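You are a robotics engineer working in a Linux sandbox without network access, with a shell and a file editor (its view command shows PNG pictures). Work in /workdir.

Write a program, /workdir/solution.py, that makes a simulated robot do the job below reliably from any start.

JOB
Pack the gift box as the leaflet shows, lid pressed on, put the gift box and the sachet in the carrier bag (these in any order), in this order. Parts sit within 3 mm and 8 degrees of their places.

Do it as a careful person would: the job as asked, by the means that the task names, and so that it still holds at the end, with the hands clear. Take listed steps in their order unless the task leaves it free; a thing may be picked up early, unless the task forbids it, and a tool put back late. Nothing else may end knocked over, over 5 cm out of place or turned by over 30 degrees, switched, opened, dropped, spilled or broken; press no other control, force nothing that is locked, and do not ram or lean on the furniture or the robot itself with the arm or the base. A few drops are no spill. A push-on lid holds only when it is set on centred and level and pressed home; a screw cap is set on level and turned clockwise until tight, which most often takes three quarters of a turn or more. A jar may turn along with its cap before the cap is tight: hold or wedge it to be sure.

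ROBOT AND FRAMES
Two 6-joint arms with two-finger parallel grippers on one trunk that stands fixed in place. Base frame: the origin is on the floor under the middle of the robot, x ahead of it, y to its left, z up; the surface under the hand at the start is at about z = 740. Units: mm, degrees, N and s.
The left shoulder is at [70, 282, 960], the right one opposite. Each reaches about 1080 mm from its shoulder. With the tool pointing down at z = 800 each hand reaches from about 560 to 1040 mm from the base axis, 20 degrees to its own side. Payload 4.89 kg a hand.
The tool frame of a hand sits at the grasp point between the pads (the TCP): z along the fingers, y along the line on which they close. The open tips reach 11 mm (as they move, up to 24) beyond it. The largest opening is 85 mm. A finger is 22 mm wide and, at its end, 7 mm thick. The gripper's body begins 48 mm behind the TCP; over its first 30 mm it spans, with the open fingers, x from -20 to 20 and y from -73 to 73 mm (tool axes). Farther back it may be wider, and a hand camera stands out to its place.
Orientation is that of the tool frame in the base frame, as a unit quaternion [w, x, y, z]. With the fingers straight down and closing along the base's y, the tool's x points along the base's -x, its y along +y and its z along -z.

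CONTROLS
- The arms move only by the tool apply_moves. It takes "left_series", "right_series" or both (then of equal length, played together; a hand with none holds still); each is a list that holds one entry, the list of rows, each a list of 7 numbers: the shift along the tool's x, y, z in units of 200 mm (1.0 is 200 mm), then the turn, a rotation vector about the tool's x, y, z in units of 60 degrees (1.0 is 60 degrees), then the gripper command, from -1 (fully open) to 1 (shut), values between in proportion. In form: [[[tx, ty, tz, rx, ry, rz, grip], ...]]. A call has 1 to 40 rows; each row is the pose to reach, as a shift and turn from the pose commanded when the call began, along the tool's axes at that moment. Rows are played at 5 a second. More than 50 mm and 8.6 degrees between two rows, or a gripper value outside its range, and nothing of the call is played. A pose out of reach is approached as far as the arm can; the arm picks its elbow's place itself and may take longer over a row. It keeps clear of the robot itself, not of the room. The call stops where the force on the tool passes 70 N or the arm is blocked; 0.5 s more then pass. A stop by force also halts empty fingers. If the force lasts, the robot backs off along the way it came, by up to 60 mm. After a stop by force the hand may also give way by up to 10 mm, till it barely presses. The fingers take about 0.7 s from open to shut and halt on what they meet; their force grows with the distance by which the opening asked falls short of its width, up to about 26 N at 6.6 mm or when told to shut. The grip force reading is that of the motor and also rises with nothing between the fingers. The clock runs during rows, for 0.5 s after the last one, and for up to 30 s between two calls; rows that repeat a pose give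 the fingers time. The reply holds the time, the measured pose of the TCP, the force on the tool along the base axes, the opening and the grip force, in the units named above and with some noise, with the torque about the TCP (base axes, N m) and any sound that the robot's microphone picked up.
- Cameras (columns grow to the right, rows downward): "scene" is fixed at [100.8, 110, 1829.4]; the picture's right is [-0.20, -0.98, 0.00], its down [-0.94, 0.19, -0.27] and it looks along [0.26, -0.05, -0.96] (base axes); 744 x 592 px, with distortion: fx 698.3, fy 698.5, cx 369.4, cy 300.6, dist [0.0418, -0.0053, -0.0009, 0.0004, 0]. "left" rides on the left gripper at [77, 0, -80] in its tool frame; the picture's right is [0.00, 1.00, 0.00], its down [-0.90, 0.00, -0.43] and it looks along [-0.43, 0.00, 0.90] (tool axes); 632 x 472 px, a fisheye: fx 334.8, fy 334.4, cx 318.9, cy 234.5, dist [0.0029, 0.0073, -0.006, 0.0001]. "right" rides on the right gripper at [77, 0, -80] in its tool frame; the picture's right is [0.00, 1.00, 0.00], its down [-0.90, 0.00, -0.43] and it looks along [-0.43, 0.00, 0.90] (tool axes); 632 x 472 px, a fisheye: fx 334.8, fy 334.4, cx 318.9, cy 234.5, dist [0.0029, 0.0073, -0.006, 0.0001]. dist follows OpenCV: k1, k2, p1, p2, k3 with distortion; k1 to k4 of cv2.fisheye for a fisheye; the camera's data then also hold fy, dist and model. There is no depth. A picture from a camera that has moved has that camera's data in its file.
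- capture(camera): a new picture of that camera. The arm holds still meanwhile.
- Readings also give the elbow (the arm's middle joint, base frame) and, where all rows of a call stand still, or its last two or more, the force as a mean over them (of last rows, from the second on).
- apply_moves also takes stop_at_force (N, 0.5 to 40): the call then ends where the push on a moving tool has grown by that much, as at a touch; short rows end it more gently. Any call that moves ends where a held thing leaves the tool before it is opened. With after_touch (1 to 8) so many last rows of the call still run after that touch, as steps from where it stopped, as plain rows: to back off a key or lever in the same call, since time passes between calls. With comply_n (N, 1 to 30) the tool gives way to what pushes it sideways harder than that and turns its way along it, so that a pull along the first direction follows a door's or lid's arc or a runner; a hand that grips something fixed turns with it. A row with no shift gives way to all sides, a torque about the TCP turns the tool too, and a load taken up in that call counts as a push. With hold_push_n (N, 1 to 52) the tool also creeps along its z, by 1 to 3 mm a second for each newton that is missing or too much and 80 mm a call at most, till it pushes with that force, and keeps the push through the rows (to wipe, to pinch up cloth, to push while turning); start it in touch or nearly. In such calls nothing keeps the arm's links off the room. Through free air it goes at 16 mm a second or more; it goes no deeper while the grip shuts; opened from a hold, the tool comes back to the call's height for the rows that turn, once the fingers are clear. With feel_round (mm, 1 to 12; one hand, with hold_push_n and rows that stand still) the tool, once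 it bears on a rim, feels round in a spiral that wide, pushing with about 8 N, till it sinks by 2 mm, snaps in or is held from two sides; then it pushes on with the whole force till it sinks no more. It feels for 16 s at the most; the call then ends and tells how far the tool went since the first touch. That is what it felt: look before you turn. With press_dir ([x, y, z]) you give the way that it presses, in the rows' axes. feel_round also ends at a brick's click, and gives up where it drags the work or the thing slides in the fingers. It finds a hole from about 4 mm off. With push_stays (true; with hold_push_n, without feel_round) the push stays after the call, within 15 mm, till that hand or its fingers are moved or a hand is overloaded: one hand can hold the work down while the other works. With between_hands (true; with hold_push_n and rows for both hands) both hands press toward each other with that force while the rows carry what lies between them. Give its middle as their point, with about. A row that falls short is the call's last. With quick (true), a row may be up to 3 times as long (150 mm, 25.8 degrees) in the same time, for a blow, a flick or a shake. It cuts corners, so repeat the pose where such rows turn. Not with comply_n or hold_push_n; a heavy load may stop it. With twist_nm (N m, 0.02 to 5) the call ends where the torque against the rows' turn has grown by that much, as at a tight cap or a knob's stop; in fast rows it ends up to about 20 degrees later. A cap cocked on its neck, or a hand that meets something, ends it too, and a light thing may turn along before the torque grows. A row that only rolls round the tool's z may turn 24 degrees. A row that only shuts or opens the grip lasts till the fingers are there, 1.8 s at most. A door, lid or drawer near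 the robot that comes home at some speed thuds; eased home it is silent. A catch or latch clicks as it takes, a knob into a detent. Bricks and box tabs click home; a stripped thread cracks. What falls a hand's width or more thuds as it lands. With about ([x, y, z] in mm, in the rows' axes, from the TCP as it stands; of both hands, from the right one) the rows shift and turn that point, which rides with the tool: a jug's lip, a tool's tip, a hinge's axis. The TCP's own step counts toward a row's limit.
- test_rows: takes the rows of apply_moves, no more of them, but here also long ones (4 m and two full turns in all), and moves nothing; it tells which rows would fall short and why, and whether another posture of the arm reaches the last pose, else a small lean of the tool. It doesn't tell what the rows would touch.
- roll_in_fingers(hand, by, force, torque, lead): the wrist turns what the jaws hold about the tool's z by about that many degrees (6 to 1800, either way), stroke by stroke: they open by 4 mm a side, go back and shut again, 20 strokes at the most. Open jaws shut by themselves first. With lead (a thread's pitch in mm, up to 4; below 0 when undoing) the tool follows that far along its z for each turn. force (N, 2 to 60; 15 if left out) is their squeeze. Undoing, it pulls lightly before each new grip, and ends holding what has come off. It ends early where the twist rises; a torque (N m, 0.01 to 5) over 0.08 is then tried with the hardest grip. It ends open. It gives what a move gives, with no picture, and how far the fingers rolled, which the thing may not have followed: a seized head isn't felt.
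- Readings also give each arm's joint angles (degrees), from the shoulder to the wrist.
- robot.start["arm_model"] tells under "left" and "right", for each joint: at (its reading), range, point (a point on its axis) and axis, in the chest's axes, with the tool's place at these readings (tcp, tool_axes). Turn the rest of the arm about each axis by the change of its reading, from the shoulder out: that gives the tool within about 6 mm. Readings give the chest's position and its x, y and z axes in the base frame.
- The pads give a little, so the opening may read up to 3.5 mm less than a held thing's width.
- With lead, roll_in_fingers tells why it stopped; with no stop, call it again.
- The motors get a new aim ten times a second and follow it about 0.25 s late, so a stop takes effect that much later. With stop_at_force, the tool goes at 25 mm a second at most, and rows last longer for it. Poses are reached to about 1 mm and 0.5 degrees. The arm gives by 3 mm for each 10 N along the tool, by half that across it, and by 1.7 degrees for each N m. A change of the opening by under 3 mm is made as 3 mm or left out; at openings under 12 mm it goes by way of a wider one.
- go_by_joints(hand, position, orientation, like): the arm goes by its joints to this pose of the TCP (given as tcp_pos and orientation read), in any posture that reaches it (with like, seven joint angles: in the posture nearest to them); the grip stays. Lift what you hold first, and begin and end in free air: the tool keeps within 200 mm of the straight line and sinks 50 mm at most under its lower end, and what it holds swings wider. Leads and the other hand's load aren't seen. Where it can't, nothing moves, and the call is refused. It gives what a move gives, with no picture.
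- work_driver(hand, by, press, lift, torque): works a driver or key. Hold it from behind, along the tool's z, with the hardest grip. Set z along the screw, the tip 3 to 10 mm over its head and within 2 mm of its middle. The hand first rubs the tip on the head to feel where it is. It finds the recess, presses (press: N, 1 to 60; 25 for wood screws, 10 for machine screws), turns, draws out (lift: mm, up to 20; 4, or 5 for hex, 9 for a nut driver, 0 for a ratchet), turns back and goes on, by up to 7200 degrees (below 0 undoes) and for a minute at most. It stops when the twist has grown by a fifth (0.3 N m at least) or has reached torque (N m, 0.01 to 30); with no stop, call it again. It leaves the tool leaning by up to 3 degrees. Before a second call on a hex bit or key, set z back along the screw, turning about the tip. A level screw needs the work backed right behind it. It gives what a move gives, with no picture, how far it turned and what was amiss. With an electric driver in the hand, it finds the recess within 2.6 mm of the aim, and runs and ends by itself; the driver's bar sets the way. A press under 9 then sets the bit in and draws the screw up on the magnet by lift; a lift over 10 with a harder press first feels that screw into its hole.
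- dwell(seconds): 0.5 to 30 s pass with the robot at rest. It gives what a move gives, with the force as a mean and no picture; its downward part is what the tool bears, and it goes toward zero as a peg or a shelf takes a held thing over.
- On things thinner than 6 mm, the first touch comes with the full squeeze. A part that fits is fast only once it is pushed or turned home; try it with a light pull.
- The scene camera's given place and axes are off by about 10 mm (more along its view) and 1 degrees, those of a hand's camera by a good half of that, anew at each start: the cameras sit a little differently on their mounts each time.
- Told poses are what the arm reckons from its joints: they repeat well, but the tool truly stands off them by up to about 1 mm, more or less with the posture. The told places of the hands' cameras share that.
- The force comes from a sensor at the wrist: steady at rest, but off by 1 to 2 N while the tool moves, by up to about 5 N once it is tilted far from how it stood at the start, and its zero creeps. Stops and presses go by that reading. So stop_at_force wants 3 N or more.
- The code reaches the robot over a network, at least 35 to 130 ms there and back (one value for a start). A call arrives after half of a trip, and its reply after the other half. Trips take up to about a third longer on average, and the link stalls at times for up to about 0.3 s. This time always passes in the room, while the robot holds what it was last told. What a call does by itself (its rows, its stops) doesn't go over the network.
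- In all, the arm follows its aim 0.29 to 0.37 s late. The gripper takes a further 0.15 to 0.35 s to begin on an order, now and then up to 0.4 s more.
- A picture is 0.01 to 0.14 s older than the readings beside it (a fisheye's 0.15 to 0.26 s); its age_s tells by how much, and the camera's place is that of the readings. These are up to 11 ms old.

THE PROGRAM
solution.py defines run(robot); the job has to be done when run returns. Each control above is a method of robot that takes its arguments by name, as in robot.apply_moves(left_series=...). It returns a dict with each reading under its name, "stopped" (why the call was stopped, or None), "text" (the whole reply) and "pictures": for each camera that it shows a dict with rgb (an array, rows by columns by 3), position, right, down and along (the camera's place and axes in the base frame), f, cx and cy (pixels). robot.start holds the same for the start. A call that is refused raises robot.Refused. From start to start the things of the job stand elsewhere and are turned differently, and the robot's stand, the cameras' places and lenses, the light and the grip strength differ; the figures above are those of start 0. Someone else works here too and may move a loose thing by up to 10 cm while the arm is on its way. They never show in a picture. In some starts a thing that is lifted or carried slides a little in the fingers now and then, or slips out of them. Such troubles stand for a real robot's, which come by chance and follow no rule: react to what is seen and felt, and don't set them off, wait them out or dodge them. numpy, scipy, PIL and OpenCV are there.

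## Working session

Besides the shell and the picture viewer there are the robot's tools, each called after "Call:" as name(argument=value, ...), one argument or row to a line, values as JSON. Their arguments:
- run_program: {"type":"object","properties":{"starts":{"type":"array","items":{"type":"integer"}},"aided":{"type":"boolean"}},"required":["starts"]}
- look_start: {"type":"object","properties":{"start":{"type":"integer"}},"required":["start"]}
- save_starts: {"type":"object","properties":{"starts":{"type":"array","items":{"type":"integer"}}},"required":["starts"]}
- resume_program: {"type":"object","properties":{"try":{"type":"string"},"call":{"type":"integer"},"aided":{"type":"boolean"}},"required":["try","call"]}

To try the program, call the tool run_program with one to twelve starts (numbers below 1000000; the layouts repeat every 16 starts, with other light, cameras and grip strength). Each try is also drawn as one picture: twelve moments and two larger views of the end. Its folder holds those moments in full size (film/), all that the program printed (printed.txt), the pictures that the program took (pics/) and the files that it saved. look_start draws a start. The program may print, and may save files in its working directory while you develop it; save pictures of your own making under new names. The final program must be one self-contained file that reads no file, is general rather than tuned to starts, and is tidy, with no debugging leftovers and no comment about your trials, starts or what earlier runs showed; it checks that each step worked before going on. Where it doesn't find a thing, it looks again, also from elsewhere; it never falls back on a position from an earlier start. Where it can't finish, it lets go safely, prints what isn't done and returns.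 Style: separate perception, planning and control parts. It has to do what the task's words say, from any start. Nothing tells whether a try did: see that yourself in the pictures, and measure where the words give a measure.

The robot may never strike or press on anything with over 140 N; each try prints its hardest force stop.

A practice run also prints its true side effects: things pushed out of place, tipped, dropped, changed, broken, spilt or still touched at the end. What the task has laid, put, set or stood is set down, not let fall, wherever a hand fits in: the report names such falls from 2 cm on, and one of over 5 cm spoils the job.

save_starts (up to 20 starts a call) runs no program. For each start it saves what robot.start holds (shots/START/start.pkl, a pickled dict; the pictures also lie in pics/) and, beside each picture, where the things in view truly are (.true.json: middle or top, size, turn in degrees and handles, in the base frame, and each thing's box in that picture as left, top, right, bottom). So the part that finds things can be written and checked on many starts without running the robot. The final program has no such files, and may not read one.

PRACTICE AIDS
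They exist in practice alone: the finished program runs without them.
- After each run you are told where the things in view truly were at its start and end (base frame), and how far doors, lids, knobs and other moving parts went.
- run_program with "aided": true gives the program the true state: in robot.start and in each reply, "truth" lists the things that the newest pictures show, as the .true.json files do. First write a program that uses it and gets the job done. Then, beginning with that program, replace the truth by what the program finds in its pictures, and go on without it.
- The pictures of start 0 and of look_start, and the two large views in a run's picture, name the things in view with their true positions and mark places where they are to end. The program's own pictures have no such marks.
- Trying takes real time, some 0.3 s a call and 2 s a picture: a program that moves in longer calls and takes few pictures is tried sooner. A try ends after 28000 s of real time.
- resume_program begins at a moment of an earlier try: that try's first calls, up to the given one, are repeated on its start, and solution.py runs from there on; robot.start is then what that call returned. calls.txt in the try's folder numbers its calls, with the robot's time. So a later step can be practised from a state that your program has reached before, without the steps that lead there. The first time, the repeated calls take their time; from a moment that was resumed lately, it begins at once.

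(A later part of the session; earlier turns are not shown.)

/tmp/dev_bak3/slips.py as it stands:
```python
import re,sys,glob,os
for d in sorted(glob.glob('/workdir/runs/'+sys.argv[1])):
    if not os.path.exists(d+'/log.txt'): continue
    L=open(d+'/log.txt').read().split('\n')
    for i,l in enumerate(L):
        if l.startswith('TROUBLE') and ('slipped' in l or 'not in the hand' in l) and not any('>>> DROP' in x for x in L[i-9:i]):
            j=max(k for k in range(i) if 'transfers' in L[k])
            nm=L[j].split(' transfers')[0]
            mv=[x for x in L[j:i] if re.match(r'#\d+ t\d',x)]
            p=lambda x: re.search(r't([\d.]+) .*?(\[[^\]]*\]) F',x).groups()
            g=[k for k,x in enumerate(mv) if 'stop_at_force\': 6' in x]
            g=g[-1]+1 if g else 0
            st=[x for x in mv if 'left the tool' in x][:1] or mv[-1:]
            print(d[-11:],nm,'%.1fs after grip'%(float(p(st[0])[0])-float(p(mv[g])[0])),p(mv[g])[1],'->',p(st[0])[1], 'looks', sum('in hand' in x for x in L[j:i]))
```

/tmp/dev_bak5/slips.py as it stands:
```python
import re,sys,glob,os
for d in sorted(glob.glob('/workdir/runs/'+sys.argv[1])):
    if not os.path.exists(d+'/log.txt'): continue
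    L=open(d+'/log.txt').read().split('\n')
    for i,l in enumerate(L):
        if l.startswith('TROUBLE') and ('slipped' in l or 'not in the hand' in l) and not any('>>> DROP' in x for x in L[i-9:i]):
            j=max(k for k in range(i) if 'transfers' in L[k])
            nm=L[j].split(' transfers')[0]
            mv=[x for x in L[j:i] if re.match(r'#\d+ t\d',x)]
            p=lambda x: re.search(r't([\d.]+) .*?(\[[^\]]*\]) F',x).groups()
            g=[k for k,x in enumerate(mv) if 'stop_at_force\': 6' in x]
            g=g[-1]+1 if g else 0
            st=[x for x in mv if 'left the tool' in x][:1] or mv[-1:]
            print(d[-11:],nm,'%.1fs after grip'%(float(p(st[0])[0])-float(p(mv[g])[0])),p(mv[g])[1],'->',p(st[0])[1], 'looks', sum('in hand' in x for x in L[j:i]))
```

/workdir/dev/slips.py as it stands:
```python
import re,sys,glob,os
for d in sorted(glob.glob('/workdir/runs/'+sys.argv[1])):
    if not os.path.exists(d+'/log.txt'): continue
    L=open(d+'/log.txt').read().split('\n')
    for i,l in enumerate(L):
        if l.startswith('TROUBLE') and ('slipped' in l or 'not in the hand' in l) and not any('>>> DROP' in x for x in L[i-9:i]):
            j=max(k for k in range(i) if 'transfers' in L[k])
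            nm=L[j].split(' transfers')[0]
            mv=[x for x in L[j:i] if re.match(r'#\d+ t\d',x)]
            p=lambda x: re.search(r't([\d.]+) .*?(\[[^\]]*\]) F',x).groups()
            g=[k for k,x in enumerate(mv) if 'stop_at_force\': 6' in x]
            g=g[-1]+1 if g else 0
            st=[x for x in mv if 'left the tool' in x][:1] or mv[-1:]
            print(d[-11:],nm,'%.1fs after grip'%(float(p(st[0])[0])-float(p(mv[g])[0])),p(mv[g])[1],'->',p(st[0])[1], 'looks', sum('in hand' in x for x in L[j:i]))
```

Call:
run_program(
  starts=[131,132,133,134,135,136,137,138,139,140,141,142],
  aided=true,
)

```text
start 131: the program ran to its end; ended at 1123 s after 559 calls; force stops 0; side effects: none; picture: runs/029_start131/film.png
truly, at the start (base frame, mm): gift box middle [601.0, -104.0, 755.0], turned 83.0 degrees; black box insert middle [504.0, -123.0, 758.0], turned -92.0 degrees; mini face cream pot middle [388.0, 38.0, 766.0], turned 48.0 degrees; mini clay mask pot middle [530.0, 159.0, 766.0], turned 30.0 degrees; mini night cream pot middle [443.0, 99.0, 766.0], turned -102.0 degrees; pink guest soap middle [599.0, 65.0, 766.0], turned 64.0 degrees; small thank-you tag middle [503.0, 22.0, 766.0], turned -92.0 degrees; gold box lid middle [382.0, -151.0, 767.0], turned -102.0 degrees; carrier bag middle [531.0, -472.0, 802.0]; sachet middle [614.0, 175.0, 794.0], turned -86.0 degrees
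truly, at the end (base frame, mm): gift box middle [533.0, -492.0, 749.0], turned -90.0 degrees; black box insert middle [533.0, -493.0, 756.0], turned 90.0 degrees; mini face cream pot middle [533.0, -558.0, 764.0], turned -118.0 degrees; mini clay mask pot middle [533.0, -517.0, 764.0], turned -123.0 degrees; mini night cream pot middle [534.0, -474.0, 764.0], turned 127.0 degrees; pink guest soap middle [533.0, -438.0, 764.0], turned -90.0 degrees; gold box lid middle [533.0, -492.0, 770.0], turned 90.0 degrees; carrier bag middle [534.0, -474.0, 802.0]; sachet middle [533.0, -378.0, 788.0], turned -180.0 degrees; red tape gun middle [540.0, 577.0, 769.0], turned 10.0 degrees
truly, parts that move: white carton right bottom flap turns from 90 (shut) to 0 (open) degrees: -0 at the start, -0 to -0 on the way, -0 at the end; white carton back bottom flap turns from 90 (shut) to 0 (open) degrees: 0 at the start, 0 to 0 on the way, 0 at the end; white carton right wall turns from 90 (shut) to 0 (open) degrees: 2 at the start, 2 to 2 on the way, 2 at the end; white carton back wall turns from 90 (shut) to 0 (open) degrees: 178 at the start, 178 to 178 on the way, 178 at the end
Trying to pack the night cream: the night cream is not where it was.
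Trying to pack the tag: what the hand held has slipped out.
Trying to pack the tag: there was no room to take the tag.
Trying to pack the tag: there was no room to take the tag.
The job is done.

start 132: the program ran to its end; ended at 760 s after 422 calls; force stops 0; side effects: none; picture: runs/029_start132/film.png
truly, at the start (base frame, mm): gift box middle [542.0, -48.0, 755.0], turned -90.0 degrees; black box insert middle [457.0, -72.0, 758.0], turned 82.0 degrees; mini face cream pot middle [323.0, 246.0, 763.0], turned 156.0 degrees; mini clay mask pot middle [554.0, 89.0, 766.0], turned 160.0 degrees; mini night cream pot middle [484.0, 159.0, 766.0], turned -98.0 degrees; pink guest soap middle [475.0, 44.0, 766.0], turned 117.0 degrees; small thank-you tag middle [457.0, 97.0, 766.0], turned -90.0 degrees; gold box lid middle [336.0, -126.0, 766.0], turned 82.0 degrees; carrier bag middle [481.0, -372.0, 802.0]; sachet middle [512.0, 254.0, 794.0], turned 148.0 degrees; lip balm leaflet middle [689.0, 25.0, 1480.0], turned -90.0 degrees; gift box leaflet middle [717.0, -72.0, 873.0], turned -90.0 degrees
truly, at the end (base frame, mm): gift box middle [484.0, -391.0, 749.0], turned -90.0 degrees; gold box lid middle [484.0, -391.0, 770.0], turned 90.0 degrees; carrier bag middle [482.0, -372.0, 802.0]; sachet middle [482.0, -278.0, 788.0], turned -179.0 degrees; red tape gun middle [490.0, 677.0, 769.0], turned 10.0 degrees
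truly, parts that move: white carton right bottom flap turns from 90 (shut) to 0 (open) degrees: -0 at the start, -0 to -0 on the way, -0 at the end; white carton back bottom flap turns from 90 (shut) to 0 (open) degrees: 0 at the start, 0 to 0 on the way, 0 at the end; white carton right wall turns from 90 (shut) to 0 (open) degrees: 2 at the start, 2 to 2 on the way, 2 at the end
Trying to pack the tag: what the hand held has slipped out.
The job is done.

start 133: the program ran to its end; ended at 1429 s after 743 calls; force stops 0; side effects: none; picture: runs/029_start133/film.png
truly, at the start (base frame, mm): gift box middle [497.0, 5.0, 755.0], turned 81.0 degrees; black box insert middle [388.0, -39.0, 758.0], turned -93.0 degrees; mini face cream pot middle [334.0, 337.0, 760.0], turned -135.0 degrees; mini clay mask pot middle [518.0, 175.0, 766.0], turned 166.0 degrees; mini night cream pot middle [284.0, 253.0, 766.0], turned -40.0 degrees; pink guest soap middle [536.0, 300.0, 766.0], turned -108.0 degrees; small thank-you tag middle [390.0, 106.0, 766.0], turned -93.0 degrees; gold box lid middle [286.0, -127.0, 767.0], turned -95.0 degrees; carrier bag middle [431.0, -372.0, 802.0]; sachet middle [424.0, 297.0, 794.0], turned 152.0 degrees; lip balm leaflet middle [639.0, 25.0, 1480.0], turned -90.0 degrees
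truly, at the end (base frame, mm): gift box middle [432.0, -390.0, 749.0], turned -89.0 degrees; black box insert middle [432.0, -390.0, 756.0], turned 91.0 degrees; mini clay mask pot middle [432.0, -415.0, 764.0], turned 0.0 degrees; mini night cream pot middle [431.0, -372.0, 764.0], turned 122.0 degrees; pink guest soap middle [430.0, -337.0, 764.0], turned 92.0 degrees; small thank-you tag middle [430.0, -314.0, 764.0], turned -179.0 degrees; gold box lid middle [432.0, -390.0, 771.0], turned -89.0 degrees; carrier bag middle [432.0, -372.0, 802.0]; sachet middle [432.0, -276.0, 788.0], turned -179.0 degrees; red tape gun middle [440.0, 677.0, 769.0], turned 10.0 degrees
truly, parts that move: white carton right bottom flap turns from 90 (shut) to 0 (open) degrees: -0 at the start, -0 to -0 on the way, -0 at the end; white carton back bottom flap turns from 90 (shut) to 0 (open) degrees: 0 at the start, 0 to 0 on the way, 0 at the end; white carton right wall turns from 90 (shut) to 0 (open) degrees: 2 at the start, 2 to 2 on the way, 2 at the end; white carton back wall turns from 90 (shut) to 0 (open) degrees: 178 at the start, 178 to 178 on the way, 178 at the end
Trying to find the things: the bag is not in view.
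Trying to find the things: the bag is not in view.
Trying to find the things: the bag is not in view.
Trying to find the things: the bag is not in view.
Trying to find the things: the bag is not in view.
Trying to find the things: the bag is not in view.
Trying to pack the night cream: what the hand held has slipped out.
Trying to pack the tag: what the hand held has slipped out.
Trying to pack the tag: what the hand held has slipped out.
The job is done.

start 134: the program ran to its end; ended at 975 s after 548 calls; force stops 0; side effects: none; picture: runs/029_start134/film.png
truly, at the start (base frame, mm): gift box middle [535.0, 2.0, 755.0], turned -92.0 degrees; black box insert middle [455.0, 5.0, 758.0], turned -92.0 degrees; mini face cream pot middle [325.0, 274.0, 763.0], turned 98.0 degrees; mini clay mask pot middle [340.0, 153.0, 766.0], turned -61.0 degrees; mini night cream pot middle [520.0, 154.0, 766.0], turned -68.0 degrees; pink guest soap middle [397.0, 135.0, 766.0], turned 41.0 degrees; small thank-you tag middle [455.0, 150.0, 766.0], turned -92.0 degrees; gold box lid middle [372.0, 8.0, 767.0], turned -92.0 degrees; carrier bag middle [481.0, -322.0, 802.0]; sachet middle [518.0, 340.0, 794.0], turned -119.0 degrees; lip balm leaflet middle [689.0, 75.0, 1480.0], turned -90.0 degrees
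truly, at the end (base frame, mm): gift box middle [483.0, -340.0, 749.0], turned -90.0 degrees; gold box lid middle [483.0, -340.0, 770.0], turned -90.0 degrees; carrier bag middle [481.0, -322.0, 802.0]; sachet middle [481.0, -226.0, 788.0], turned 0.0 degrees; red tape gun middle [490.0, 727.0, 769.0], turned 10.0 degrees
truly, parts that move: white carton right bottom flap turns from 90 (shut) to 0 (open) degrees: -0 at the start, -0 to -0 on the way, -0 at the end
Trying to pack the tag: what the hand held has slipped out.
Trying to put the sachet into the bag: the bag is not where it was.
Trying to put the sachet into the bag: what the hand held has slipped out.
Trying to put the sachet into the bag: what the hand held has slipped out.
The job is done.

start 135: the program ran to its end; ended at 809 s after 434 calls; force stops 0; side effects: none; picture: runs/029_start135/film.png
truly, at the start (base frame, mm): gift box middle [533.0, 9.0, 755.0], turned 95.0 degrees; black box insert middle [465.0, -40.0, 758.0], turned -88.0 degrees; mini face cream pot middle [457.0, 286.0, 766.0], turned -119.0 degrees; mini clay mask pot middle [316.0, 257.0, 763.0], turned -148.0 degrees; mini night cream pot middle [385.0, 323.0, 763.0], turned 9.0 degrees; pink guest soap middle [350.0, 193.0, 766.0], turned -149.0 degrees; small thank-you tag middle [455.0, 104.0, 766.0], turned -88.0 degrees; gold box lid middle [365.0, -76.0, 767.0], turned 110.0 degrees; carrier bag middle [481.0, -372.0, 802.0]; sachet middle [574.0, 310.0, 794.0], turned -175.0 degrees
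truly, at the end (base frame, mm): gift box middle [482.0, -390.0, 749.0], turned 90.0 degrees; gold box lid middle [482.0, -390.0, 770.0], turned 90.0 degrees; carrier bag middle [483.0, -373.0, 802.0]; sachet middle [485.0, -278.0, 788.0], turned 0.0 degrees; red tape gun middle [490.0, 677.0, 769.0], turned 10.0 degrees
truly, parts that move: white carton right bottom flap turns from 90 (shut) to 0 (open) degrees: -0 at the start, -0 to -0 on the way, -0 at the end; white carton back bottom flap turns from 90 (shut) to 0 (open) degrees: 0 at the start, 0 to 0 on the way, 0 at the end; white carton right wall turns from 90 (shut) to 0 (open) degrees: 2 at the start, 2 to 2 on the way, 2 at the end
Trying to pack the tag: what the hand held has slipped out.
The job is done.

start 136: the program ran to its end; ended at 940 s after 501 calls; force stops 0; side effects: none; picture: runs/029_start136/film.png
truly, at the start (base frame, mm): gift box middle [547.0, 95.0, 755.0], turned 94.0 degrees; black box insert middle [464.0, 61.0, 758.0], turned 90.0 degrees; mini face cream pot middle [399.0, 307.0, 766.0], turned 40.0 degrees; mini clay mask pot middle [311.0, 336.0, 764.0], turned -170.0 degrees; mini night cream pot middle [551.0, 413.0, 763.0], turned -132.0 degrees; pink guest soap middle [580.0, 334.0, 766.0], turned -168.0 degrees; small thank-you tag middle [448.0, 189.0, 766.0], turned -88.0 degrees; gold box lid middle [374.0, 41.0, 767.0], turned -88.0 degrees; carrier bag middle [481.0, -272.0, 802.0]; sachet middle [578.0, 273.0, 794.0], turned -177.0 degrees
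truly, at the end (base frame, mm): gold box lid middle [482.0, -290.0, 770.0], turned -90.0 degrees; carrier bag middle [484.0, -272.0, 802.0]; sachet middle [486.0, -176.0, 788.0], turned 180.0 degrees; red tape gun middle [490.0, 777.0, 769.0], turned 10.0 degrees
Trying to pack the tag: what the hand held has slipped out.
Trying to put the sachet into the bag: what the hand held has slipped out.
The job is done.

start 137: the program ran to its end; ended at 1019 s after 532 calls; force stops 0; side effects: none; picture: runs/029_start137/film.png
truly, at the start (base frame, mm): gift box middle [400.0, 122.0, 755.0], turned -178.0 degrees; black box insert middle [357.0, -16.0, 758.0], turned -95.0 degrees; mini face cream pot middle [389.0, 284.0, 766.0], turned -162.0 degrees; mini clay mask pot middle [259.0, 146.0, 766.0], turned 116.0 degrees; mini night cream pot middle [512.0, 357.0, 760.0], turned -75.0 degrees; pink guest soap middle [201.0, 301.0, 748.0], turned 85.0 degrees; small thank-you tag middle [350.0, 208.0, 766.0], turned -91.0 degrees; gold box lid middle [248.0, -1.0, 767.0], turned -91.0 degrees; carrier bag middle [381.0, -272.0, 802.0]; sachet middle [414.0, 383.0, 794.0], turned -33.0 degrees; lip balm leaflet middle [589.0, 125.0, 1480.0], turned -90.0 degrees; travel set leaflet middle [694.0, 125.0, 1480.0], turned -90.0 degrees
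truly, at the end (base frame, mm): gift box middle [382.0, -291.0, 749.0], turned -90.0 degrees; gold box lid middle [382.0, -291.0, 770.0], turned -90.0 degrees; carrier bag middle [383.0, -272.0, 802.0]; sachet middle [383.0, -178.0, 788.0], turned 0.0 degrees; red tape gun middle [390.0, 777.0, 769.0], turned 10.0 degrees
Trying to pack the soap: what the hand held has slipped out.
Trying to pack the tag: what the hand held has slipped out.
The job is done.

start 138: the program ran to its end; ended at 1488 s after 826 calls; force stops 0; side effects: none; picture: runs/029_start138/film.png
truly, at the start (base frame, mm): gift box middle [571.0, -15.0, 755.0], turned -90.0 degrees; black box insert middle [450.0, 19.0, 758.0], turned 95.0 degrees; mini face cream pot middle [535.0, 150.0, 766.0], turned 97.0 degrees; mini clay mask pot middle [633.0, 228.0, 757.0], turned -93.0 degrees; mini night cream pot middle [528.0, 377.0, 763.0], turned -163.0 degrees; pink guest soap middle [488.0, 275.0, 766.0], turned 168.0 degrees; small thank-you tag middle [455.0, 156.0, 766.0], turned -91.0 degrees; gold box lid middle [374.0, 13.0, 767.0], turned -91.0 degrees; carrier bag middle [481.0, -322.0, 802.0]; sachet middle [365.0, 388.0, 787.0], turned 178.0 degrees
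truly, at the end (base frame, mm): gold box lid middle [482.0, -341.0, 770.0], turned -89.0 degrees; carrier bag middle [483.0, -322.0, 802.0]; sachet middle [484.0, -228.0, 788.0], turned 1.0 degrees; red tape gun middle [490.0, 727.0, 769.0], turned 10.0 degrees
truly, parts that move: white carton right bottom flap turns from 90 (shut) to 0 (open) degrees: -0 at the start, -0 to -0 on the way, -0 at the end
Trying to pack the soap: the soap is not where it was.
Trying to pack the soap: what the hand held has slipped out.
Trying to pack the tag: what the hand held has slipped out.
Trying to pack the tag: the fingers did not get hold of the tag.
Trying to put the sachet into the bag: what the hand held has slipped out.
Trying to put the sachet into the bag: what the hand held has slipped out.
Trying to put the sachet into the bag: what the hand held has slipped out.
Trying to put the sachet into the bag: what the hand held has slipped out.
The job is done.

start 139: the program ran to its end; ended at 954 s after 549 calls; force stops 0; side effects: none; picture: runs/029_start139/film.png
truly, at the start (base frame, mm): gift box middle [454.0, -8.0, 755.0], turned -83.0 degrees; black box insert middle [361.0, -32.0, 758.0], turned -90.0 degrees; mini face cream pot middle [345.0, 283.0, 766.0], turned 138.0 degrees; mini clay mask pot middle [235.0, 330.0, 763.0], turned 0.0 degrees; mini night cream pot middle [533.0, 301.0, 757.0], turned -99.0 degrees; pink guest soap middle [218.0, 114.0, 760.0], turned -71.0 degrees; small thank-you tag middle [356.0, 113.0, 766.0], turned -90.0 degrees; gold box lid middle [231.0, -47.0, 766.0], turned 77.0 degrees; carrier bag middle [381.0, -372.0, 802.0]; sachet middle [460.0, 203.0, 794.0], turned 83.0 degrees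; lip balm leaflet middle [589.0, 25.0, 1480.0], turned -90.0 degrees; gift box leaflet middle [619.0, -104.0, 873.0], turned -90.0 degrees
truly, at the end (base frame, mm): gift box middle [454.0, -9.0, 755.0], turned -83.0 degrees; black box insert middle [455.0, -8.0, 762.0], turned -83.0 degrees; mini face cream pot middle [447.0, 58.0, 770.0], turned 166.0 degrees; mini clay mask pot middle [453.0, 15.0, 770.0], turned 6.0 degrees; mini night cream pot middle [457.0, -26.0, 770.0], turned -66.0 degrees; pink guest soap middle [461.0, -62.0, 770.0], turned -84.0 degrees; small thank-you tag middle [351.0, -77.0, 747.0], turned -135.0 degrees; gold box lid middle [230.0, -47.0, 766.0], turned 77.0 degrees; carrier bag middle [381.0, -372.0, 802.0]; sachet middle [460.0, 203.0, 794.0], turned 83.0 degrees; red tape gun middle [390.0, 677.0, 769.0], turned 10.0 degrees; white carton back bottom flap middle [285.0, 944.0, 751.0], turned to 0.0 degrees (shut 90.0, open 0.0); white carton back wall middle [371.0, 944.0, 751.0], turned to 178.0 degrees (shut 90.0, open 0.0)
truly, parts that move: white carton right bottom flap turns from 90 (shut) to 0 (open) degrees: -0 at the start, -0 to -0 on the way, -0 at the end; white carton right wall turns from 90 (shut) to 0 (open) degrees: 2 at the start, 2 to 2 on the way, 2 at the end; white carton back bottom flap turns from 90 (shut) to 0 (open) degrees: 0 at the start, 0 to 0 on the way, 0 at the end; white carton back wall turns from 90 (shut) to 0 (open) degrees: 178 at the start, 178 to 178 on the way, 178 at the end; white carton right top flap turns from 90 (shut) to 0 (open) degrees: -0 at the start, -0 to -0 on the way, -0 at the end
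Trying to pack the tag: what the hand held has slipped out.
Trying to pack the tag: there is no free way for the left hand.
Trying to pack the tag: there is no free way for the left hand.
Trying to pack the tag: there is no free way for the left hand.
Trying to pack the tag: there is no free way for the left hand.
Trying to pack the tag: there is no free way for the left hand.
Trying to pack the tag: there is no free way for the left hand.
Trying to pack the tag: there is no free way for the left hand.
Trying to pack the tag: there is no free way for the left hand.
Trying to pack the tag: there is no free way for the left hand.
Not done: pack the tag, pack the lid, press the lid on, put the box into the bag, put the sachet into the bag

start 140: the program ran to its end; ended at 720 s after 400 calls; force stops 0; side effects: none; picture: runs/029_start140/film.png
truly, at the start (base frame, mm): gift box middle [527.0, -85.0, 755.0], turned -92.0 degrees; black box insert middle [447.0, -82.0, 758.0], turned -92.0 degrees; mini face cream pot middle [319.0, 153.0, 763.0], turned 125.0 degrees; mini clay mask pot middle [514.0, 90.0, 766.0], turned 118.0 degrees; mini night cream pot middle [316.0, 93.0, 763.0], turned 169.0 degrees; pink guest soap middle [472.0, 288.0, 760.0], turned 137.0 degrees; small thank-you tag middle [448.0, 63.0, 766.0], turned -92.0 degrees; gold box lid middle [344.0, -75.0, 767.0], turned -92.0 degrees; carrier bag middle [481.0, -422.0, 802.0]; sachet middle [373.0, 261.0, 794.0], turned 98.0 degrees; lip balm leaflet middle [689.0, -25.0, 1480.0], turned -90.0 degrees
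truly, at the end (base frame, mm): gift box middle [482.0, -441.0, 749.0], turned -90.0 degrees; gold box lid middle [482.0, -441.0, 770.0], turned -90.0 degrees; carrier bag middle [484.0, -422.0, 802.0]; sachet middle [484.0, -325.0, 788.0], turned 0.0 degrees; white carton right bottom flap middle [389.0, 858.0, 744.0], turned to -0.0 degrees (shut 90.0, open 0.0); red tape gun middle [490.0, 627.0, 769.0], turned 10.0 degrees; white carton back bottom flap middle [385.0, 894.0, 751.0], turned to 0.0 degrees (shut 90.0, open 0.0); white carton right wall middle [471.0, 858.0, 744.0], turned to 2.0 degrees (shut 90.0, open 0.0); white carton back wall middle [471.0, 894.0, 751.0], turned to 178.0 degrees (shut 90.0, open 0.0)
truly, parts that move: white carton right bottom flap turns from 90 (shut) to 0 (open) degrees: -0 at the start, -0 to -0 on the way, -0 at the end; white carton back bottom flap turns from 90 (shut) to 0 (open) degrees: 0 at the start, 0 to 0 on the way, 0 at the end; white carton right wall turns from 90 (shut) to 0 (open) degrees: 2 at the start, 2 to 2 on the way, 2 at the end; white carton back wall turns from 90 (shut) to 0 (open) degrees: 178 at the start, 178 to 178 on the way, 178 at the end
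Trying to pack the tag: what the hand held has slipped out.
The job is done.

start 141: the program ran to its end; ended at 1448 s after 684 calls; force stops 0; side effects: none; picture: runs/029_start141/film.png
truly, at the start (base frame, mm): gift box middle [491.0, -32.0, 755.0], turned -90.0 degrees; black box insert middle [411.0, -32.0, 758.0], turned -90.0 degrees; mini face cream pot middle [270.0, 132.0, 763.0], turned -169.0 degrees; mini clay mask pot middle [417.0, 225.0, 766.0], turned 1.0 degrees; mini night cream pot middle [298.0, 308.0, 766.0], turned -118.0 degrees; pink guest soap middle [459.0, 337.0, 760.0], turned 57.0 degrees; small thank-you tag middle [406.0, 113.0, 766.0], turned -90.0 degrees; gold box lid middle [309.0, -85.0, 767.0], turned -85.0 degrees; carrier bag middle [431.0, -372.0, 802.0]; sachet middle [545.0, 255.0, 794.0], turned -88.0 degrees; gift box leaflet middle [672.0, -94.0, 873.0], turned -91.0 degrees
truly, at the end (base frame, mm): gift box middle [326.0, 149.0, 755.0], turned -90.0 degrees; black box insert middle [326.0, 149.0, 762.0], turned -90.0 degrees; mini face cream pot middle [325.0, 214.0, 770.0], turned -107.0 degrees; mini clay mask pot middle [325.0, 173.0, 770.0], turned 6.0 degrees; mini night cream pot middle [326.0, 130.0, 770.0], turned -156.0 degrees; pink guest soap middle [325.0, 95.0, 770.0], turned 90.0 degrees; small thank-you tag middle [437.0, -59.0, 763.0], turned -40.0 degrees; gold box lid middle [430.0, 30.0, 767.0], turned -135.0 degrees; carrier bag middle [431.0, -372.0, 802.0]; sachet middle [545.0, 255.0, 794.0], turned -88.0 degrees; red tape gun middle [440.0, 677.0, 769.0], turned 10.0 degrees; white carton right bottom flap middle [339.0, 908.0, 744.0], turned to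 -0.0 degrees (shut 90.0, open 0.0); white carton back bottom flap middle [335.0, 944.0, 751.0], turned to 0.0 degrees (shut 90.0, open 0.0); white carton right wall middle [421.0, 908.0, 744.0], turned to 2.0 degrees (shut 90.0, open 0.0); white carton back wall middle [421.0, 944.0, 751.0], turned to 178.0 degrees (shut 90.0, open 0.0)
truly, parts that move: white carton right bottom flap turns from 90 (shut) to 0 (open) degrees: -0 at the start, -0 to -0 on the way, -0 at the end; white carton back bottom flap turns from 90 (shut) to 0 (open) degrees: 0 at the start, 0 to 0 on the way, 0 at the end; white carton right wall turns from 90 (shut) to 0 (open) degrees: 2 at the start, 2 to 2 on the way, 2 at the end; white carton back wall turns from 90 (shut) to 0 (open) degrees: 178 at the start, 178 to 178 on the way, 178 at the end
Trying to pack the insert: the insert is not where it was.
Trying to pack the tag: what the hand held has slipped out.
Trying to pack the tag: the tag is not to be seen.
Trying to pack the tag: the tag is not to be seen.
Trying to pack the tag: the tag is not where it was.
Trying to pack the tag: the lid is not where it was.
Trying to pack the tag: the tag is not where it was.
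Trying to pack the tag: there is no way to slide the tag clear.
Trying to pack the tag: there is no way to slide the tag clear.
Trying to pack the tag: there is no way to slide the tag clear.
Trying to pack the tag: there is no way to slide the tag clear.
Not done: pack the tag, pack the lid, press the lid on, put the box into the bag, put the sachet into the bag

start 142: the program ran to its end; ended at 1237 s after 663 calls; force stops 0; side effects: none; picture: runs/029_start142/film.png
truly, at the start (base frame, mm): gift box middle [591.0, -43.0, 755.0], turned -88.0 degrees; black box insert middle [511.0, -45.0, 758.0], turned -88.0 degrees; mini face cream pot middle [477.0, 194.0, 766.0], turned -74.0 degrees; mini clay mask pot middle [439.0, 72.0, 766.0], turned -83.0 degrees; mini night cream pot middle [619.0, 118.0, 766.0], turned -6.0 degrees; pink guest soap middle [357.0, 112.0, 748.0], turned 125.0 degrees; small thank-you tag middle [502.0, 100.0, 766.0], turned -88.0 degrees; gold box lid middle [402.0, -93.0, 767.0], turned -76.0 degrees; carrier bag middle [531.0, -372.0, 802.0]; sachet middle [559.0, 289.0, 794.0], turned 156.0 degrees
truly, at the end (base frame, mm): gift box middle [532.0, -391.0, 749.0], turned 90.0 degrees; gold box lid middle [532.0, -391.0, 770.0], turned -90.0 degrees; carrier bag middle [534.0, -370.0, 802.0]; sachet middle [535.0, -275.0, 788.0], turned -180.0 degrees; red tape gun middle [540.0, 677.0, 769.0], turned 10.0 degrees
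truly, parts that move: white carton right bottom flap turns from 90 (shut) to 0 (open) degrees: -0 at the start, -0 to -0 on the way, -0 at the end; white carton back bottom flap turns from 90 (shut) to 0 (open) degrees: 0 at the start, 0 to 0 on the way, 0 at the end
Trying to pack the tag: what the hand held has slipped out.
Trying to pack the tag: what the hand held has slipped out.
Trying to pack the tag: what the hand held has slipped out.
Trying to put the box into the bag: what the hand held has slipped out.
Trying to put the sachet into the bag: what the hand held has slipped out.
The job is done.
```

```bash
cd /workdir; python3 dev/slips.py "029_*"; grep -n "bag\|TROUBLE\|calib" runs/029_start133/log.txt | head -50 | cut -c1-170
```

```text
29_start133 night cream 3.9s after grip [307.4, 51.9, 796.4] -> [393.8, 21.1, 857.9] looks 0
29_start133 box 3.7s after grip [495.8, 4.0, 768.5] -> [495.8, 3.8, 838.0] looks 0
29_start134 sachet 0.0s after grip [438.4, -73.1, 894.0] -> [438.4, -73.1, 894.0] looks 0
29_start134 sachet 3.1s after grip [432.6, -71.9, 848.4] -> [430.4, -71.8, 896.0] looks 0
29_start136 sachet 5.1s after grip [578.2, 273.5, 850.6] -> [451.4, 61.9, 935.6] looks 0
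29_start137 soap 1.7s after grip [435.4, -72.4, 796.5] -> [435.8, -72.2, 821.4] looks 0
29_start138 soap 4.2s after grip [488.9, 275.6, 796.8] -> [523.9, 173.3, 858.2] looks 0
29_start138 sachet 3.3s after grip [365.6, 389.1, 842.4] -> [366.1, 382.5, 888.7] looks 0
29_start138 sachet 6.9s after grip [364.1, 389.1, 842.0] -> [379.6, 145.0, 922.5] looks 0
29_start138 sachet 6.3s after grip [376.0, 197.5, 848.7] -> [390.9, -52.3, 945.7] looks 0
29_start138 sachet 3.7s after grip [388.7, -9.1, 848.6] -> [393.0, -79.4, 949.3] looks 0
29_start142 tag 1.4s after grip [503.2, 98.8, 802.7] -> [503.0, 98.6, 827.2] looks 0
29_start142 tag 4.4s after grip [469.8, 187.7, 770.6] -> [500.7, 127.3, 835.2] looks 0
29_start142 box 3.7s after grip [560.1, -89.4, 794.2] -> [465.8, -123.9, 883.3] looks 0
29_start142 sachet 1.8s after grip [561.2, 289.0, 848.9] -> [561.3, 289.1, 873.9] looks 0
28:calibration starts 1 support 0.94
30:calibrated left [-3.38 -2.3  -1.5  -0.6  -0.01  0.21] [0.] [1.02 0.98 1.07] [array([-0.7,  0.2, -0.2]), array([-0.2,  0.5, -0.4])]
77:calibration starts 1 support 0.95
79:calibrated right [ 0.58  5.97 -6.15  0.29 -0.05 -0.15] [0.] [1.27 1.24 1.38] [array([-0.4, -0.1, -0.1]), array([-0. ,  0.2, -0.2])]
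88:TROUBLE the bag is not in view w078.pkl
120:TROUBLE the bag is not in view w103.pkl
154:TROUBLE the bag is not in view w131.pkl
186:TROUBLE the bag is not in view w156.pkl
218:TROUBLE the bag is not in view w181.pkl
250:TROUBLE the bag is not in view w206.pkl
284:bag refit 3 [np.float64(0.77), np.float64(0.76)] 538 col 0.75 moved [-0.1   0.02 -0.23] err [0.7 0.6 0.5] tilt 0.0
514:TROUBLE what the hand held has slipped out w391.pkl
651:TROUBLE what the hand held has slipped out w488.pkl
715:TROUBLE what the hand held has slipped out w532.pkl
906:===== put the box into the bag 0 
914:bag refit 3 [np.float64(0.78), np.float64(0.77)] 448 col 0.74 moved [ 0.11  0.25 -0.02] err [0.8 0.8 0.5] tilt 0.0
945:bag newest 0.00 0
964:===== put the sachet into the bag 0 
973:bag refit 3 [np.float64(0.8), np.float64(0.78)] 454 col 0.73 moved [ 1.21 -0.26 -0.03] err [1.  0.6 0.5] tilt 0.0
995:bag newest 0.68 124
996:bag around 0.89 125 (2.0690411978343977, 0.5627820359342582)
```

```bash
cd /workdir; cat dev/p3_search.py; sed -n 255,283p dev/p1_models.py
```

```text
# ---- Searching for a shape by its colours --------------------------------------------

TABLE_TOP = 740.0
MAT_GREY = 150.0


def ramp(values, zero, one):
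    return np.clip((values - zero) / (one - zero), 0, 1)


def tints(rgb):
    """Redness, yellowness, rosiness (which warm or cool light leaves alone) and brightness."""
    r, g, b = np.moveaxis(np.log(rgb / MAT_GREY + 0.02), -1, 0)
    return r - g, g - b, r - g - 0.7 * (g - b), np.maximum(np.maximum(r, g), b)


def colour_shares(rgb, gain):
    """How well a camera's colours match each of COLOURS, from 0 to 1."""
    red, yellow, rose, light = tints(rgb * gain)
    glare = ramp(rgb[..., 1], 205, 230)
    plain = ramp(np.abs(yellow), 0.3, 0.18) * ramp(rose, 0.2, 0.13) * ramp(rose, -0.08, -0.03)
    reddish = ramp(yellow, -0.01, 0.05) * ramp(yellow, 0.75, 0.5)
    golden = np.maximum(ramp(yellow, 0.12, 0.3) * ramp(rose, 0.08, -0.02), ramp(yellow, 0.4, 0.65))
    shares = {
        "gold": np.maximum(golden * ramp(red, -0.1, -0.02) * ramp(light, -1.3, -0.9), glare / 2),
        "pink": ramp(rose, 0.12, 0.2) * ramp(yellow, 0.07, 0.0) * ramp(light, -0.6, -0.3),
        "green": ramp(red, -0.06, -0.14) * ramp(yellow, 0.06, 0.16),
        "brown": ramp(rose, 0.14, 0.26) * reddish * ramp(light - 2 * rose, -0.25, -0.45) * ramp(light, -1.3, -0.9),
        "copper": ramp(rose, 0.08, 0.14) * reddish,
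        "white": plain * np.maximum(ramp(rose, 0.015, 0.045) * ramp(light, -0.15, 0.15), glare),
        "dark": np.maximum(ramp(light, -0.25, -0.45) * ramp(rose, 0.04, 0.09) * ramp(yellow, 0.18, 0.08),
                           ramp(light, -0.7, -1.0) * ramp(yellow, 0.55, 0.35)),
        "mat": plain * ramp(rose, 0.05, 0.02) * ramp(light, -0.9, -0.6) * (1 - glare),
    }
    return np.stack([shares[name] for name in COLOURS], -1)


def balance_colours(camera, views, area):
    """Sets the camera's gain so that the mat, the least rosy of the plain surfaces, is grey."""
    grid = np.stack(np.meshgrid(*(np.arange(low, high, 6) for low, high in area), [TABLE_TOP]), -1).reshape(-1, 3)
    rgb = np.vstack([sample(view.raw, view.pixels(grid)[None])[0][view.shows(grid)] for view in views])
    camera.gain = MAT_GREY / np.median(rgb[rgb.min(axis=1) > 0.6 * rgb.max(axis=1)], axis=0)
    for _ in range(2):
        _, yellow, rose, light = tints(rgb * camera.gain)
        plain = (np.abs(yellow) < 0.15) & (np.abs(rose) < 0.12) & (light > -0.55) & (rgb.max(axis=1) < 235)
        camera.gain = MAT_GREY / np.median(rgb[plain & (rose <= np.percentile(rose[plain], 40))], axis=0)


class Evidence:
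    """The colours that some views agree on, level by level over an area of the table."""

    def __init__(self, views, area, step, blocks):
        self.step, self.levels = step, {}
        self.grid = np.stack(np.meshgrid(*(np.arange(low, high, step) for low, high in area), indexing="ij"), -1)
        self.pictures = []
        for view in views:
            height, width = view.raw.shape[:2]
            coarse = np.stack(np.meshgrid(np.arange(0, width, 4), np.arange(0, height, 4)), -1) + 2.0
            depth = np.where(view.framed(coarse), view.free_way(view.rays(coarse), blocks), 0)
            shares = colour_shares(view.raw, view.camera.gain).astype(np.float32)
            self.pictures.append((view, shares, depth))

    def level(self, number):
        """For each colour, a map from -1/2 (not there) over 0 (not seen) to 1/2 (there)."""
        if number not in self.levels:
            points = np.dstack([self.grid, np.full(self.grid.shape[:2], number * self.step)])
            total, count = 0.0, 0.3
            for view, shares, depth in self.pictures:
                uv = view.pixels(points)
                u, v = np.moveaxis(np.clip(np.rint(uv), 0, np.array(shares.shape[1::-1]) - 1).astype(int), -1, 0)
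                seen = view.framed(uv) & (np.linalg.norm(points - view.T[:3, 3], axis=-1) < depth[v // 4, u // 4] + 3)
                total, count = total + (shares[v, u] - 0.5) * seen[..., None], count + seen[..., None]
            self.levels[number] = np.moveaxis(total / count, -1, 0).astype(np.float32, order="C")
        return self.levels[number]

    def match(self, points, weights, colour):
        """The mean evidence of a colour at points that are given from each place of the grid."""
        score = np.zeros(self.grid.shape[:2], np.float32)
        rows, columns = score.shape
        for (i, j, k), weight in zip(np.rint(points / self.step).astype(int), weights / weights.sum()):
            if abs(i) < rows and abs(j) < columns:
                source = self.level(k)[colour, max(i, 0):rows + min(i, 0), max(j, 0):columns + min(j, 0)]
                score[max(-i, 0):rows + min(-i, 0), max(-j, 0):columns + min(-j, 0)] += np.float32(weight) * source
        return score

    def score(self, shape, T):
        """A map of how well a shape fits: all its colours are there, and one of them ends around it."""
        points, colours = carry(T, shape.paints[:, :3]), shape.paints[:, 6].astype(int)
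        weights = 0.15 + shape.paints[:, 3:6] @ T[2, :3]
        corners, halo = carry(T, shape.corners), []
        for a, b, side in sides_of(corners[ConvexHull(corners[:, :2]).vertices] * (1, 1, 0)):
            halo += list(np.linspace(a, b, 2 * int(np.linalg.norm(b - a) / 9) + 3)[1::2] + 7 * side)
        halo = np.array(halo[::len(halo) // 24 + 1]) + np.percentile(points[weights > 0, 2], 70) * Z
        groups = [(weights > 0) & (colours == colour) for colour in set(colours[weights > 0])]
        inside = [self.match(points[group], weights[group], colours[group][0]) for group in groups]
        around = [self.match(halo, np.ones(len(halo)), colours[group][0]) for group in groups]
        return 0.35 * (np.min(inside, axis=0) + np.mean(inside, axis=0)) - 0.3 * np.min(around, axis=0)


def propose(evidence, shape, floor, rests, yaws, blocks):
    """Likely poses, with their scores, of a shape that rests at the given height: a few places, each with a few turns."""
    yaw_step = min(15.0, np.degrees(3 * evidence.step / shape.size.max()))
    for up, period in rests:
        turns = np.arange(0, max(period, 1), yaw_step) if yaws is None else np.array(yaws)
        poses = [shape.resting(up, yaw, (0, 0, floor)) for yaw in turns]
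        scores = np.array([evidence.score(shape, T) for T in poses])
        middles = np.dstack([evidence.grid, np.full(evidence.grid.shape[:2], poses[0][2, 3])])
        for part in blocks:
            scores *= part.distance(middles) > -7
        best = scores.max(axis=0)
        peaks = np.argwhere((best == ndimage.maximum_filter(best, 11)) & (best > 0.03))
        for peak in sorted(peaks, key=lambda peak: -best[tuple(peak)])[:6]:
            near = np.abs(evidence.grid - evidence.grid[tuple(peak)]).max(axis=-1) < 5.5 * evidence.step
            around, left = scores[:, near], np.ones(len(turns), bool)
            while left.any() and around[left].max() > 0.7 * around.max():
                k, place = np.unravel_index((around * left[:, None]).argmax(), around.shape)
                left &= np.abs(wrap(turns - turns[k], max(period, 1))) > 25
                yield around[k, place], shift(*evidence.grid[near][place]) @ poses[k]


def colour_match(views, shape, T, blocks=()):
    """How well the pictures show the shape's colours where they should be, from 0 to 1; a half if they cannot tell."""
    points, normals = carry(T, shape.paints[:, :3]), shape.paints[:, 3:6] @ T[:3, :3].T
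    colours = shape.paints[:, 6].astype(int)
    blocks = [*blocks, *(blind.moved(T) for blind in shape.blinds)]
    hits, counts = np.zeros((2, len(COLOURS)))
    for view in views:
        seen = view.shows(points, blocks) & ((unit(view.T[:3, 3] - points) * normals).sum(1) > 0.25)
        shares = colour_shares(sample(view.raw, view.pixels(points)[None])[0], view.camera.gain)
        np.add.at(hits, colours[seen], shares[seen, colours[seen]])
        np.add.at(counts, colours[seen], 1)
    shares = hits[counts > 2] / (counts[counts > 2] + 0.5)
    return float(np.exp(np.log(shares + 0.02).mean())) if len(shares) else 0.5


def merit(fit, views, shape, blocks=()):
    """How much speaks for a fit, by its edges and its colours."""
    return fit.support * colour_match(views, shape, fit.T, blocks)


def convincing(fit, views, shape, blocks, support):
    return fit.support > support and colour_match(views, shape, fit.T, blocks) > 0.35


def search(views, shape, area, floors, blocks=(), rests=None, yaws=None):
    """The best fit of a shape that rests in the area at one of some heights, or None if it is not in the pictures."""
    def ranked(fits):
        return sorted((fit for fit in fits if fit.count > 40), key=lambda fit: -merit(fit, views, shape, blocks))

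    step = float(np.clip(shape.size.max() / 45, 3, 6))
    slack = [2 * step + views[0].camera.margin] * 3 + [np.clip(500 / shape.size.max(), 1, 12)] * 2 + [15]
    reaches = np.geomspace(0.6 * step ** 2 + views[0].camera.margin / 2, 2.5, 4)
    fits, evidence = [], Evidence(views, area, step, blocks)
    proposals = [found for floor in floors for found in propose(evidence, shape, floor, rests or shape.rests, yaws, blocks)]
    LOG("proposals", len(proposals))
    for _, T in sorted(proposals, key=lambda proposal: -proposal[0])[:60]:
        showing = [view for view in views if view.shows(carry(T, shape.corners), blocks).any()]
        if showing:
            fits.append(fit_shape(showing, shape, T, slack, reaches, blocks))
    fits = ranked(fit_shape(views, shape, fit.T, slack, (4, 3, 2, 1.5, 1.5), blocks) for fit in ranked(fits)[:3])
    if fits and 0.3 < fits[0].support < 0.8:
        fits = ranked([*fits, fit_around(views, shape, fits[0].T, blocks)])
    return next((fit for fit in fits if convincing(fit, views, shape, blocks, shape.sure)), None)


def fit_held(view, shape, in_tool):
    """The pose of a held thing near its pose in the tool; it can only slide and pivot between the pads."""
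    guess, axes = view.tool @ in_tool, view.tool[:3, :3]
    fit = fit_shape([view], shape, guess, [3, 0.5, 1.5, 1, 5, 1], axes=axes)
    if fit.support > 0.65:
        return fit
    down, step = unit(-axes[2] * (1, 0, 1)), float(np.clip(500 / shape.size.max(), 3, 14))
    slides = [fall * down + aside * np.cross(Y, down) for fall in range(-6, 28, 6) for aside in (-7, 0, 7)]
    starts = [view.tool @ pose(slide + 15 * Z) @ turn(Y, step * k) @ shift(z=-15) @ in_tool for slide in slides for k in range(-3, 4)]
    fits = [fit_shape([view], shape, T, [4, 0.5, 4, 1, step, 1], (10, 6, 4, 2.5, 1.5), axes=axes) for T in starts]
    return max([fit] + [other for other in fits if other.beats(fit)], key=lambda fit: merit(fit, [view], shape))


def print_upward(views, T):
    """The pose of the tag, turned so that the half which bears the print is its upper one."""
    face = np.stack(np.meshgrid(np.arange(-14, 14.1, 1.0), 0.0, np.arange(-17, 17.1, 1.0), indexing="ij"), -1)[:, 0]
    points, lead = carry(T, face), 0.0
    for view in views:
        if abs(unit(view.T[:3, 3] - T[:3, 3]) @ T[:3, 1]) > 0.4 and view.shows(points).all():
            blue = np.log(sample(view.raw, view.pixels(points))[..., 2] + 5)
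            ink = np.abs(blue - cv2.GaussianBlur(blue, (0, 0), 2.5))
            lead += (ink * np.sign(face[..., 2])).mean()
    LOG("print lead %.3f" % lead, "upright %.2f" % T[2, 2])
    return T @ turn(Y, 180) if lead < 0 and abs(T[2, 2]) < 0.9 else T


def rim_downward(views, T):
    """The pose of the lid, turned so that the side which shows a rim is its lower one."""
    def rim_seen(guess):
        found = [find_edges(view, SHAPES["lid's rim"], guess, 2.5) for view in views]
        return sum(agreeing(edges, edges.offset, 0.5) - 0.35 * len(edges.index) for edges in found)

    LOG("rim %.0f %.0f" % (rim_seen(T), rim_seen(T @ turn(X, 180))), "upright %.2f" % T[2, 2])
    return max((T, T @ turn(X, 180)), key=rim_seen)


def inside_of_bag(view, T):
    """The colours that a view from above shows in the bag."""
    level = np.stack(np.meshgrid(np.arange(-108, 109, 4.0), np.arange(-52, 53, 4.0), -25.0), -1)[:, :, 0]
    return np.log(cv2.GaussianBlur(sample(view.raw, view.pixels(carry(T, level))), (0, 0), 1.0) + 10)


def differs(colours, before):
    change = np.abs(colours - before - np.median(colours - before, axis=(0, 1))).max(axis=-1)
    LOG("bag change %.3f" % (change > 0.25).mean())
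    return (change > 0.25).mean() > 0.05
BAG_RIM, HANDLE_TOP = 62.5, 171.5


def bag_shape():
    """The open carrier bag, with an upright handle on each long wall."""
    shape = Shape((238, 133, 2 * BAG_RIM), [(Z, 180)])
    shape.loft([rectangle(237, 130, -BAG_RIM), rectangle(238, 133.3, BAG_RIM)], [GOLD_KEY], 5.0, creases=False)
    for z in (-30, 10, 50):
        for a, b, _ in sides_of(rectangle(228, 123, z)):
            shape.paint(np.linspace(a, b, 7)[1:], Z, "gold")
    shape.solids += [block((-55, y - 6, BAG_RIM), (55, y + 6, HANDLE_TOP)) for y in (-66, 66)]
    shape.sure = 0.45
    return shape


def mat_shape():
    shape = Shape((520, 260, 6), [(Z, 180)])
    shape.corners = shape.solids[0].skin(1e3)
    shape.sure = 0.3
    shape.loop(rectangle(520, 260, 3), DARK_KEY, 10.0)
    shape.paint([(x, y, 3) for x in np.linspace(-250, 250, 15) for y in np.linspace(-120, 120, 7)], Z, "mat")
    return shape


def leaflet_shape():
    """The white board with the leaflet, leaning back before a dark wall; its y runs up the page."""
    shape = Shape((420, 301, 4), [(turn(X, -60)[:3, 2], 360)])
    shape.corners = shape.solids[0].skin(1e3)
    shape.solids = [block((-210, -152, -20), (210, 152, 2))]
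```

```bash
cd /workdir; sed -n 80,90p runs/029_start133/log.txt | cut -c1-150; cat dev/t_dump.py; grep -n "^def " dev/lib.py; sed -n '/def run_cams/,/^def overlay/p' dev/lib.py
```

```text
#70 t150.5 right  [411.3, -299.4, 1043.3] F [0.6, 0.5, -0.9] w 85.2 0.1  
#71 capture right
#73 t152.5 right  [411.5, -227.3, 1005.1] F [0.1, 0.2, -0.7] w 85.2 0.0  
#74 capture right
#76 t159.9 right  [411.7, -282.1, 1047.4] F [0.1, 0.1, -0.4] w 85.2 0.0  
#77 t163.3 right  [412.6, -295.3, 1051.9] F [0.2, 0.2, -0.3] w 85.2 0.1  
#78 capture right
proposals 8
TROUBLE the bag is not in view w078.pkl
===== find the things 1 recover
#80 t167.9 right  [396.9, -117.8, 959.8] F [0.6, -1.3, 0.9] w 85.2 0.2  
exec(open('/workdir/dev/lib.py').read())
def load_world(f):
    d=pickle.load(open(f,'rb')); w=World(); w.set_packed(d['packed']); w.poses=d['poses']; w.side_wall=d['side_wall']
    return w,Planner(w),d
def why(w,pl,name):
    T0=w.poses[name]
    for side in SIDES:
        blocks=pl.obstacles(side,[name])
        for S in w.shapes[name].symmetries:
            for k,g in enumerate(pl.grasps(name)):
                tool=T0@S@g.T; lean=angle(tool[:3,2],-Z)
                if lean<63 and abs(tool[2,1])<0.4:
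                    arm=posture(side,tool)
                    print(side,k,'w%.0f lean %.0f yaw %.0f'%(g.width,lean,lean_and_yaw(tool)[1]),'noarm' if arm is None else 'roll %.0f room %.1f'%(arm.roll,pl.grip_room(side,tool,g,blocks)))
def near(d,lo,hi): return sorted(n for n in (int(os.path.basename(f)[1:-4]) for f in glob.glob(d+'/v*.pkl')) if lo<=n<=hi)
def trace(w,name,V,area,floor=743):
    sh=w.shapes[name]; step = float(np.clip(sh.size.max() / 45, 3, 6)); B=w.blocks(but=[name])
    ev=Evidence(V,area,step,B)
    slack = [2 * step + 2] * 3 + [np.clip(500 / sh.size.max(), 1, 12)] * 2 + [15]
    reaches = np.geomspace(0.6 * step ** 2 + 1, 2.5, 4)
    for s,T in propose(ev,sh,floor,sh.rests,None,B):
        f=fit_shape(V,sh,T,slack,reaches,B)
        print('%.2f'%s,T[:3,3],'%.0f'%heading(T[:3,0]),T[:3,2], '->', f.T[:3,3], '%.0f %.2f col %.2f'%(heading(f.T[:3,0]),f.support,colour_match(V,sh,f.T,B)),f.count)
    return ev
def colours_at(V,sh,T,B=()):
    for v in V:
        pts=carry(T,sh.paints[:,:3]); nn=sh.paints[:,3:6]@T[:3,:3].T
        seen=v.shows(pts,[*B,*[b.moved(T) for b in sh.blinds]])&((unit(v.T[:3, 3] - pts) * nn).sum(1) > 0.25)
        rgb=sample(v.raw,v.pixels(pts)[None])[0]; s=colour_shares(rgb,v.camera.gain)
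        for c in set(sh.paints[:,6].astype(int)):
            m=seen&(sh.paints[:,6]==c)
            if m.any(): print(COLOURS[c], m.sum(), s[m,c].mean().round(2), np.median(np.array(tints(rgb[m]*v.camera.gain)),1), end=' | ')
        print()
6:def truth_of(s):
12:def tpose(t): return pose(t['centre']) @ turn(Z, t.get('yaw', -90))
13:def toolpose(st, h):
15:def loadview(f, cam, w=85):
20:def overlay(view, items, scale=3, size=None, centre=None, gamma=0.8, blocks=()):
30:def mosaic(ims, cols, f='/tmp/a.png'):
34:def survey_dir(s): return glob.glob(f'/workdir/runs/0[01][09]_start{s}')[0]
35:def survey(s, cams=None):
43:def calibrated(s):
46:def true_pose(n, t):
52:def LOG(*a, **k):
54:def ERR(name, T): return T[:3, 3].round(1)
55:def true_world(s):
69:def run_cams(d):
78:def run_views(d, nums, cams=None):
81:def truths(V):
def run_cams(d):
    """Cameras as calibrated in a run's log."""
    import re
    cams = {'left': Camera(), 'right': Camera()}
    for l in open(d + '/log.txt'):
        if l.startswith('calibrated'):
            a = [np.array(x.split(), float) for x in re.findall(r'\[([-\d\.\s]+)\]', l)[:3]]
            cams[l.split()[1]] = Camera(pose(a[0][:3], twist(a[0])[:3, :3]), a[2], 2.0)
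    return cams
def run_views(d, nums, cams=None):
    cams = cams or run_cams(d)
    return [loadview(f'{d}/v{n:03d}.pkl', cams) for n in nums]
def truths(V):
    tr = {}
    for v in V:
        for t in v.truth or []:
            tr[{**NAMES, 'gift kit board': 'mat', 'gift box leaflet': 'leaflet'}.get(t['name'], t['name'])] = t
    return tr
```

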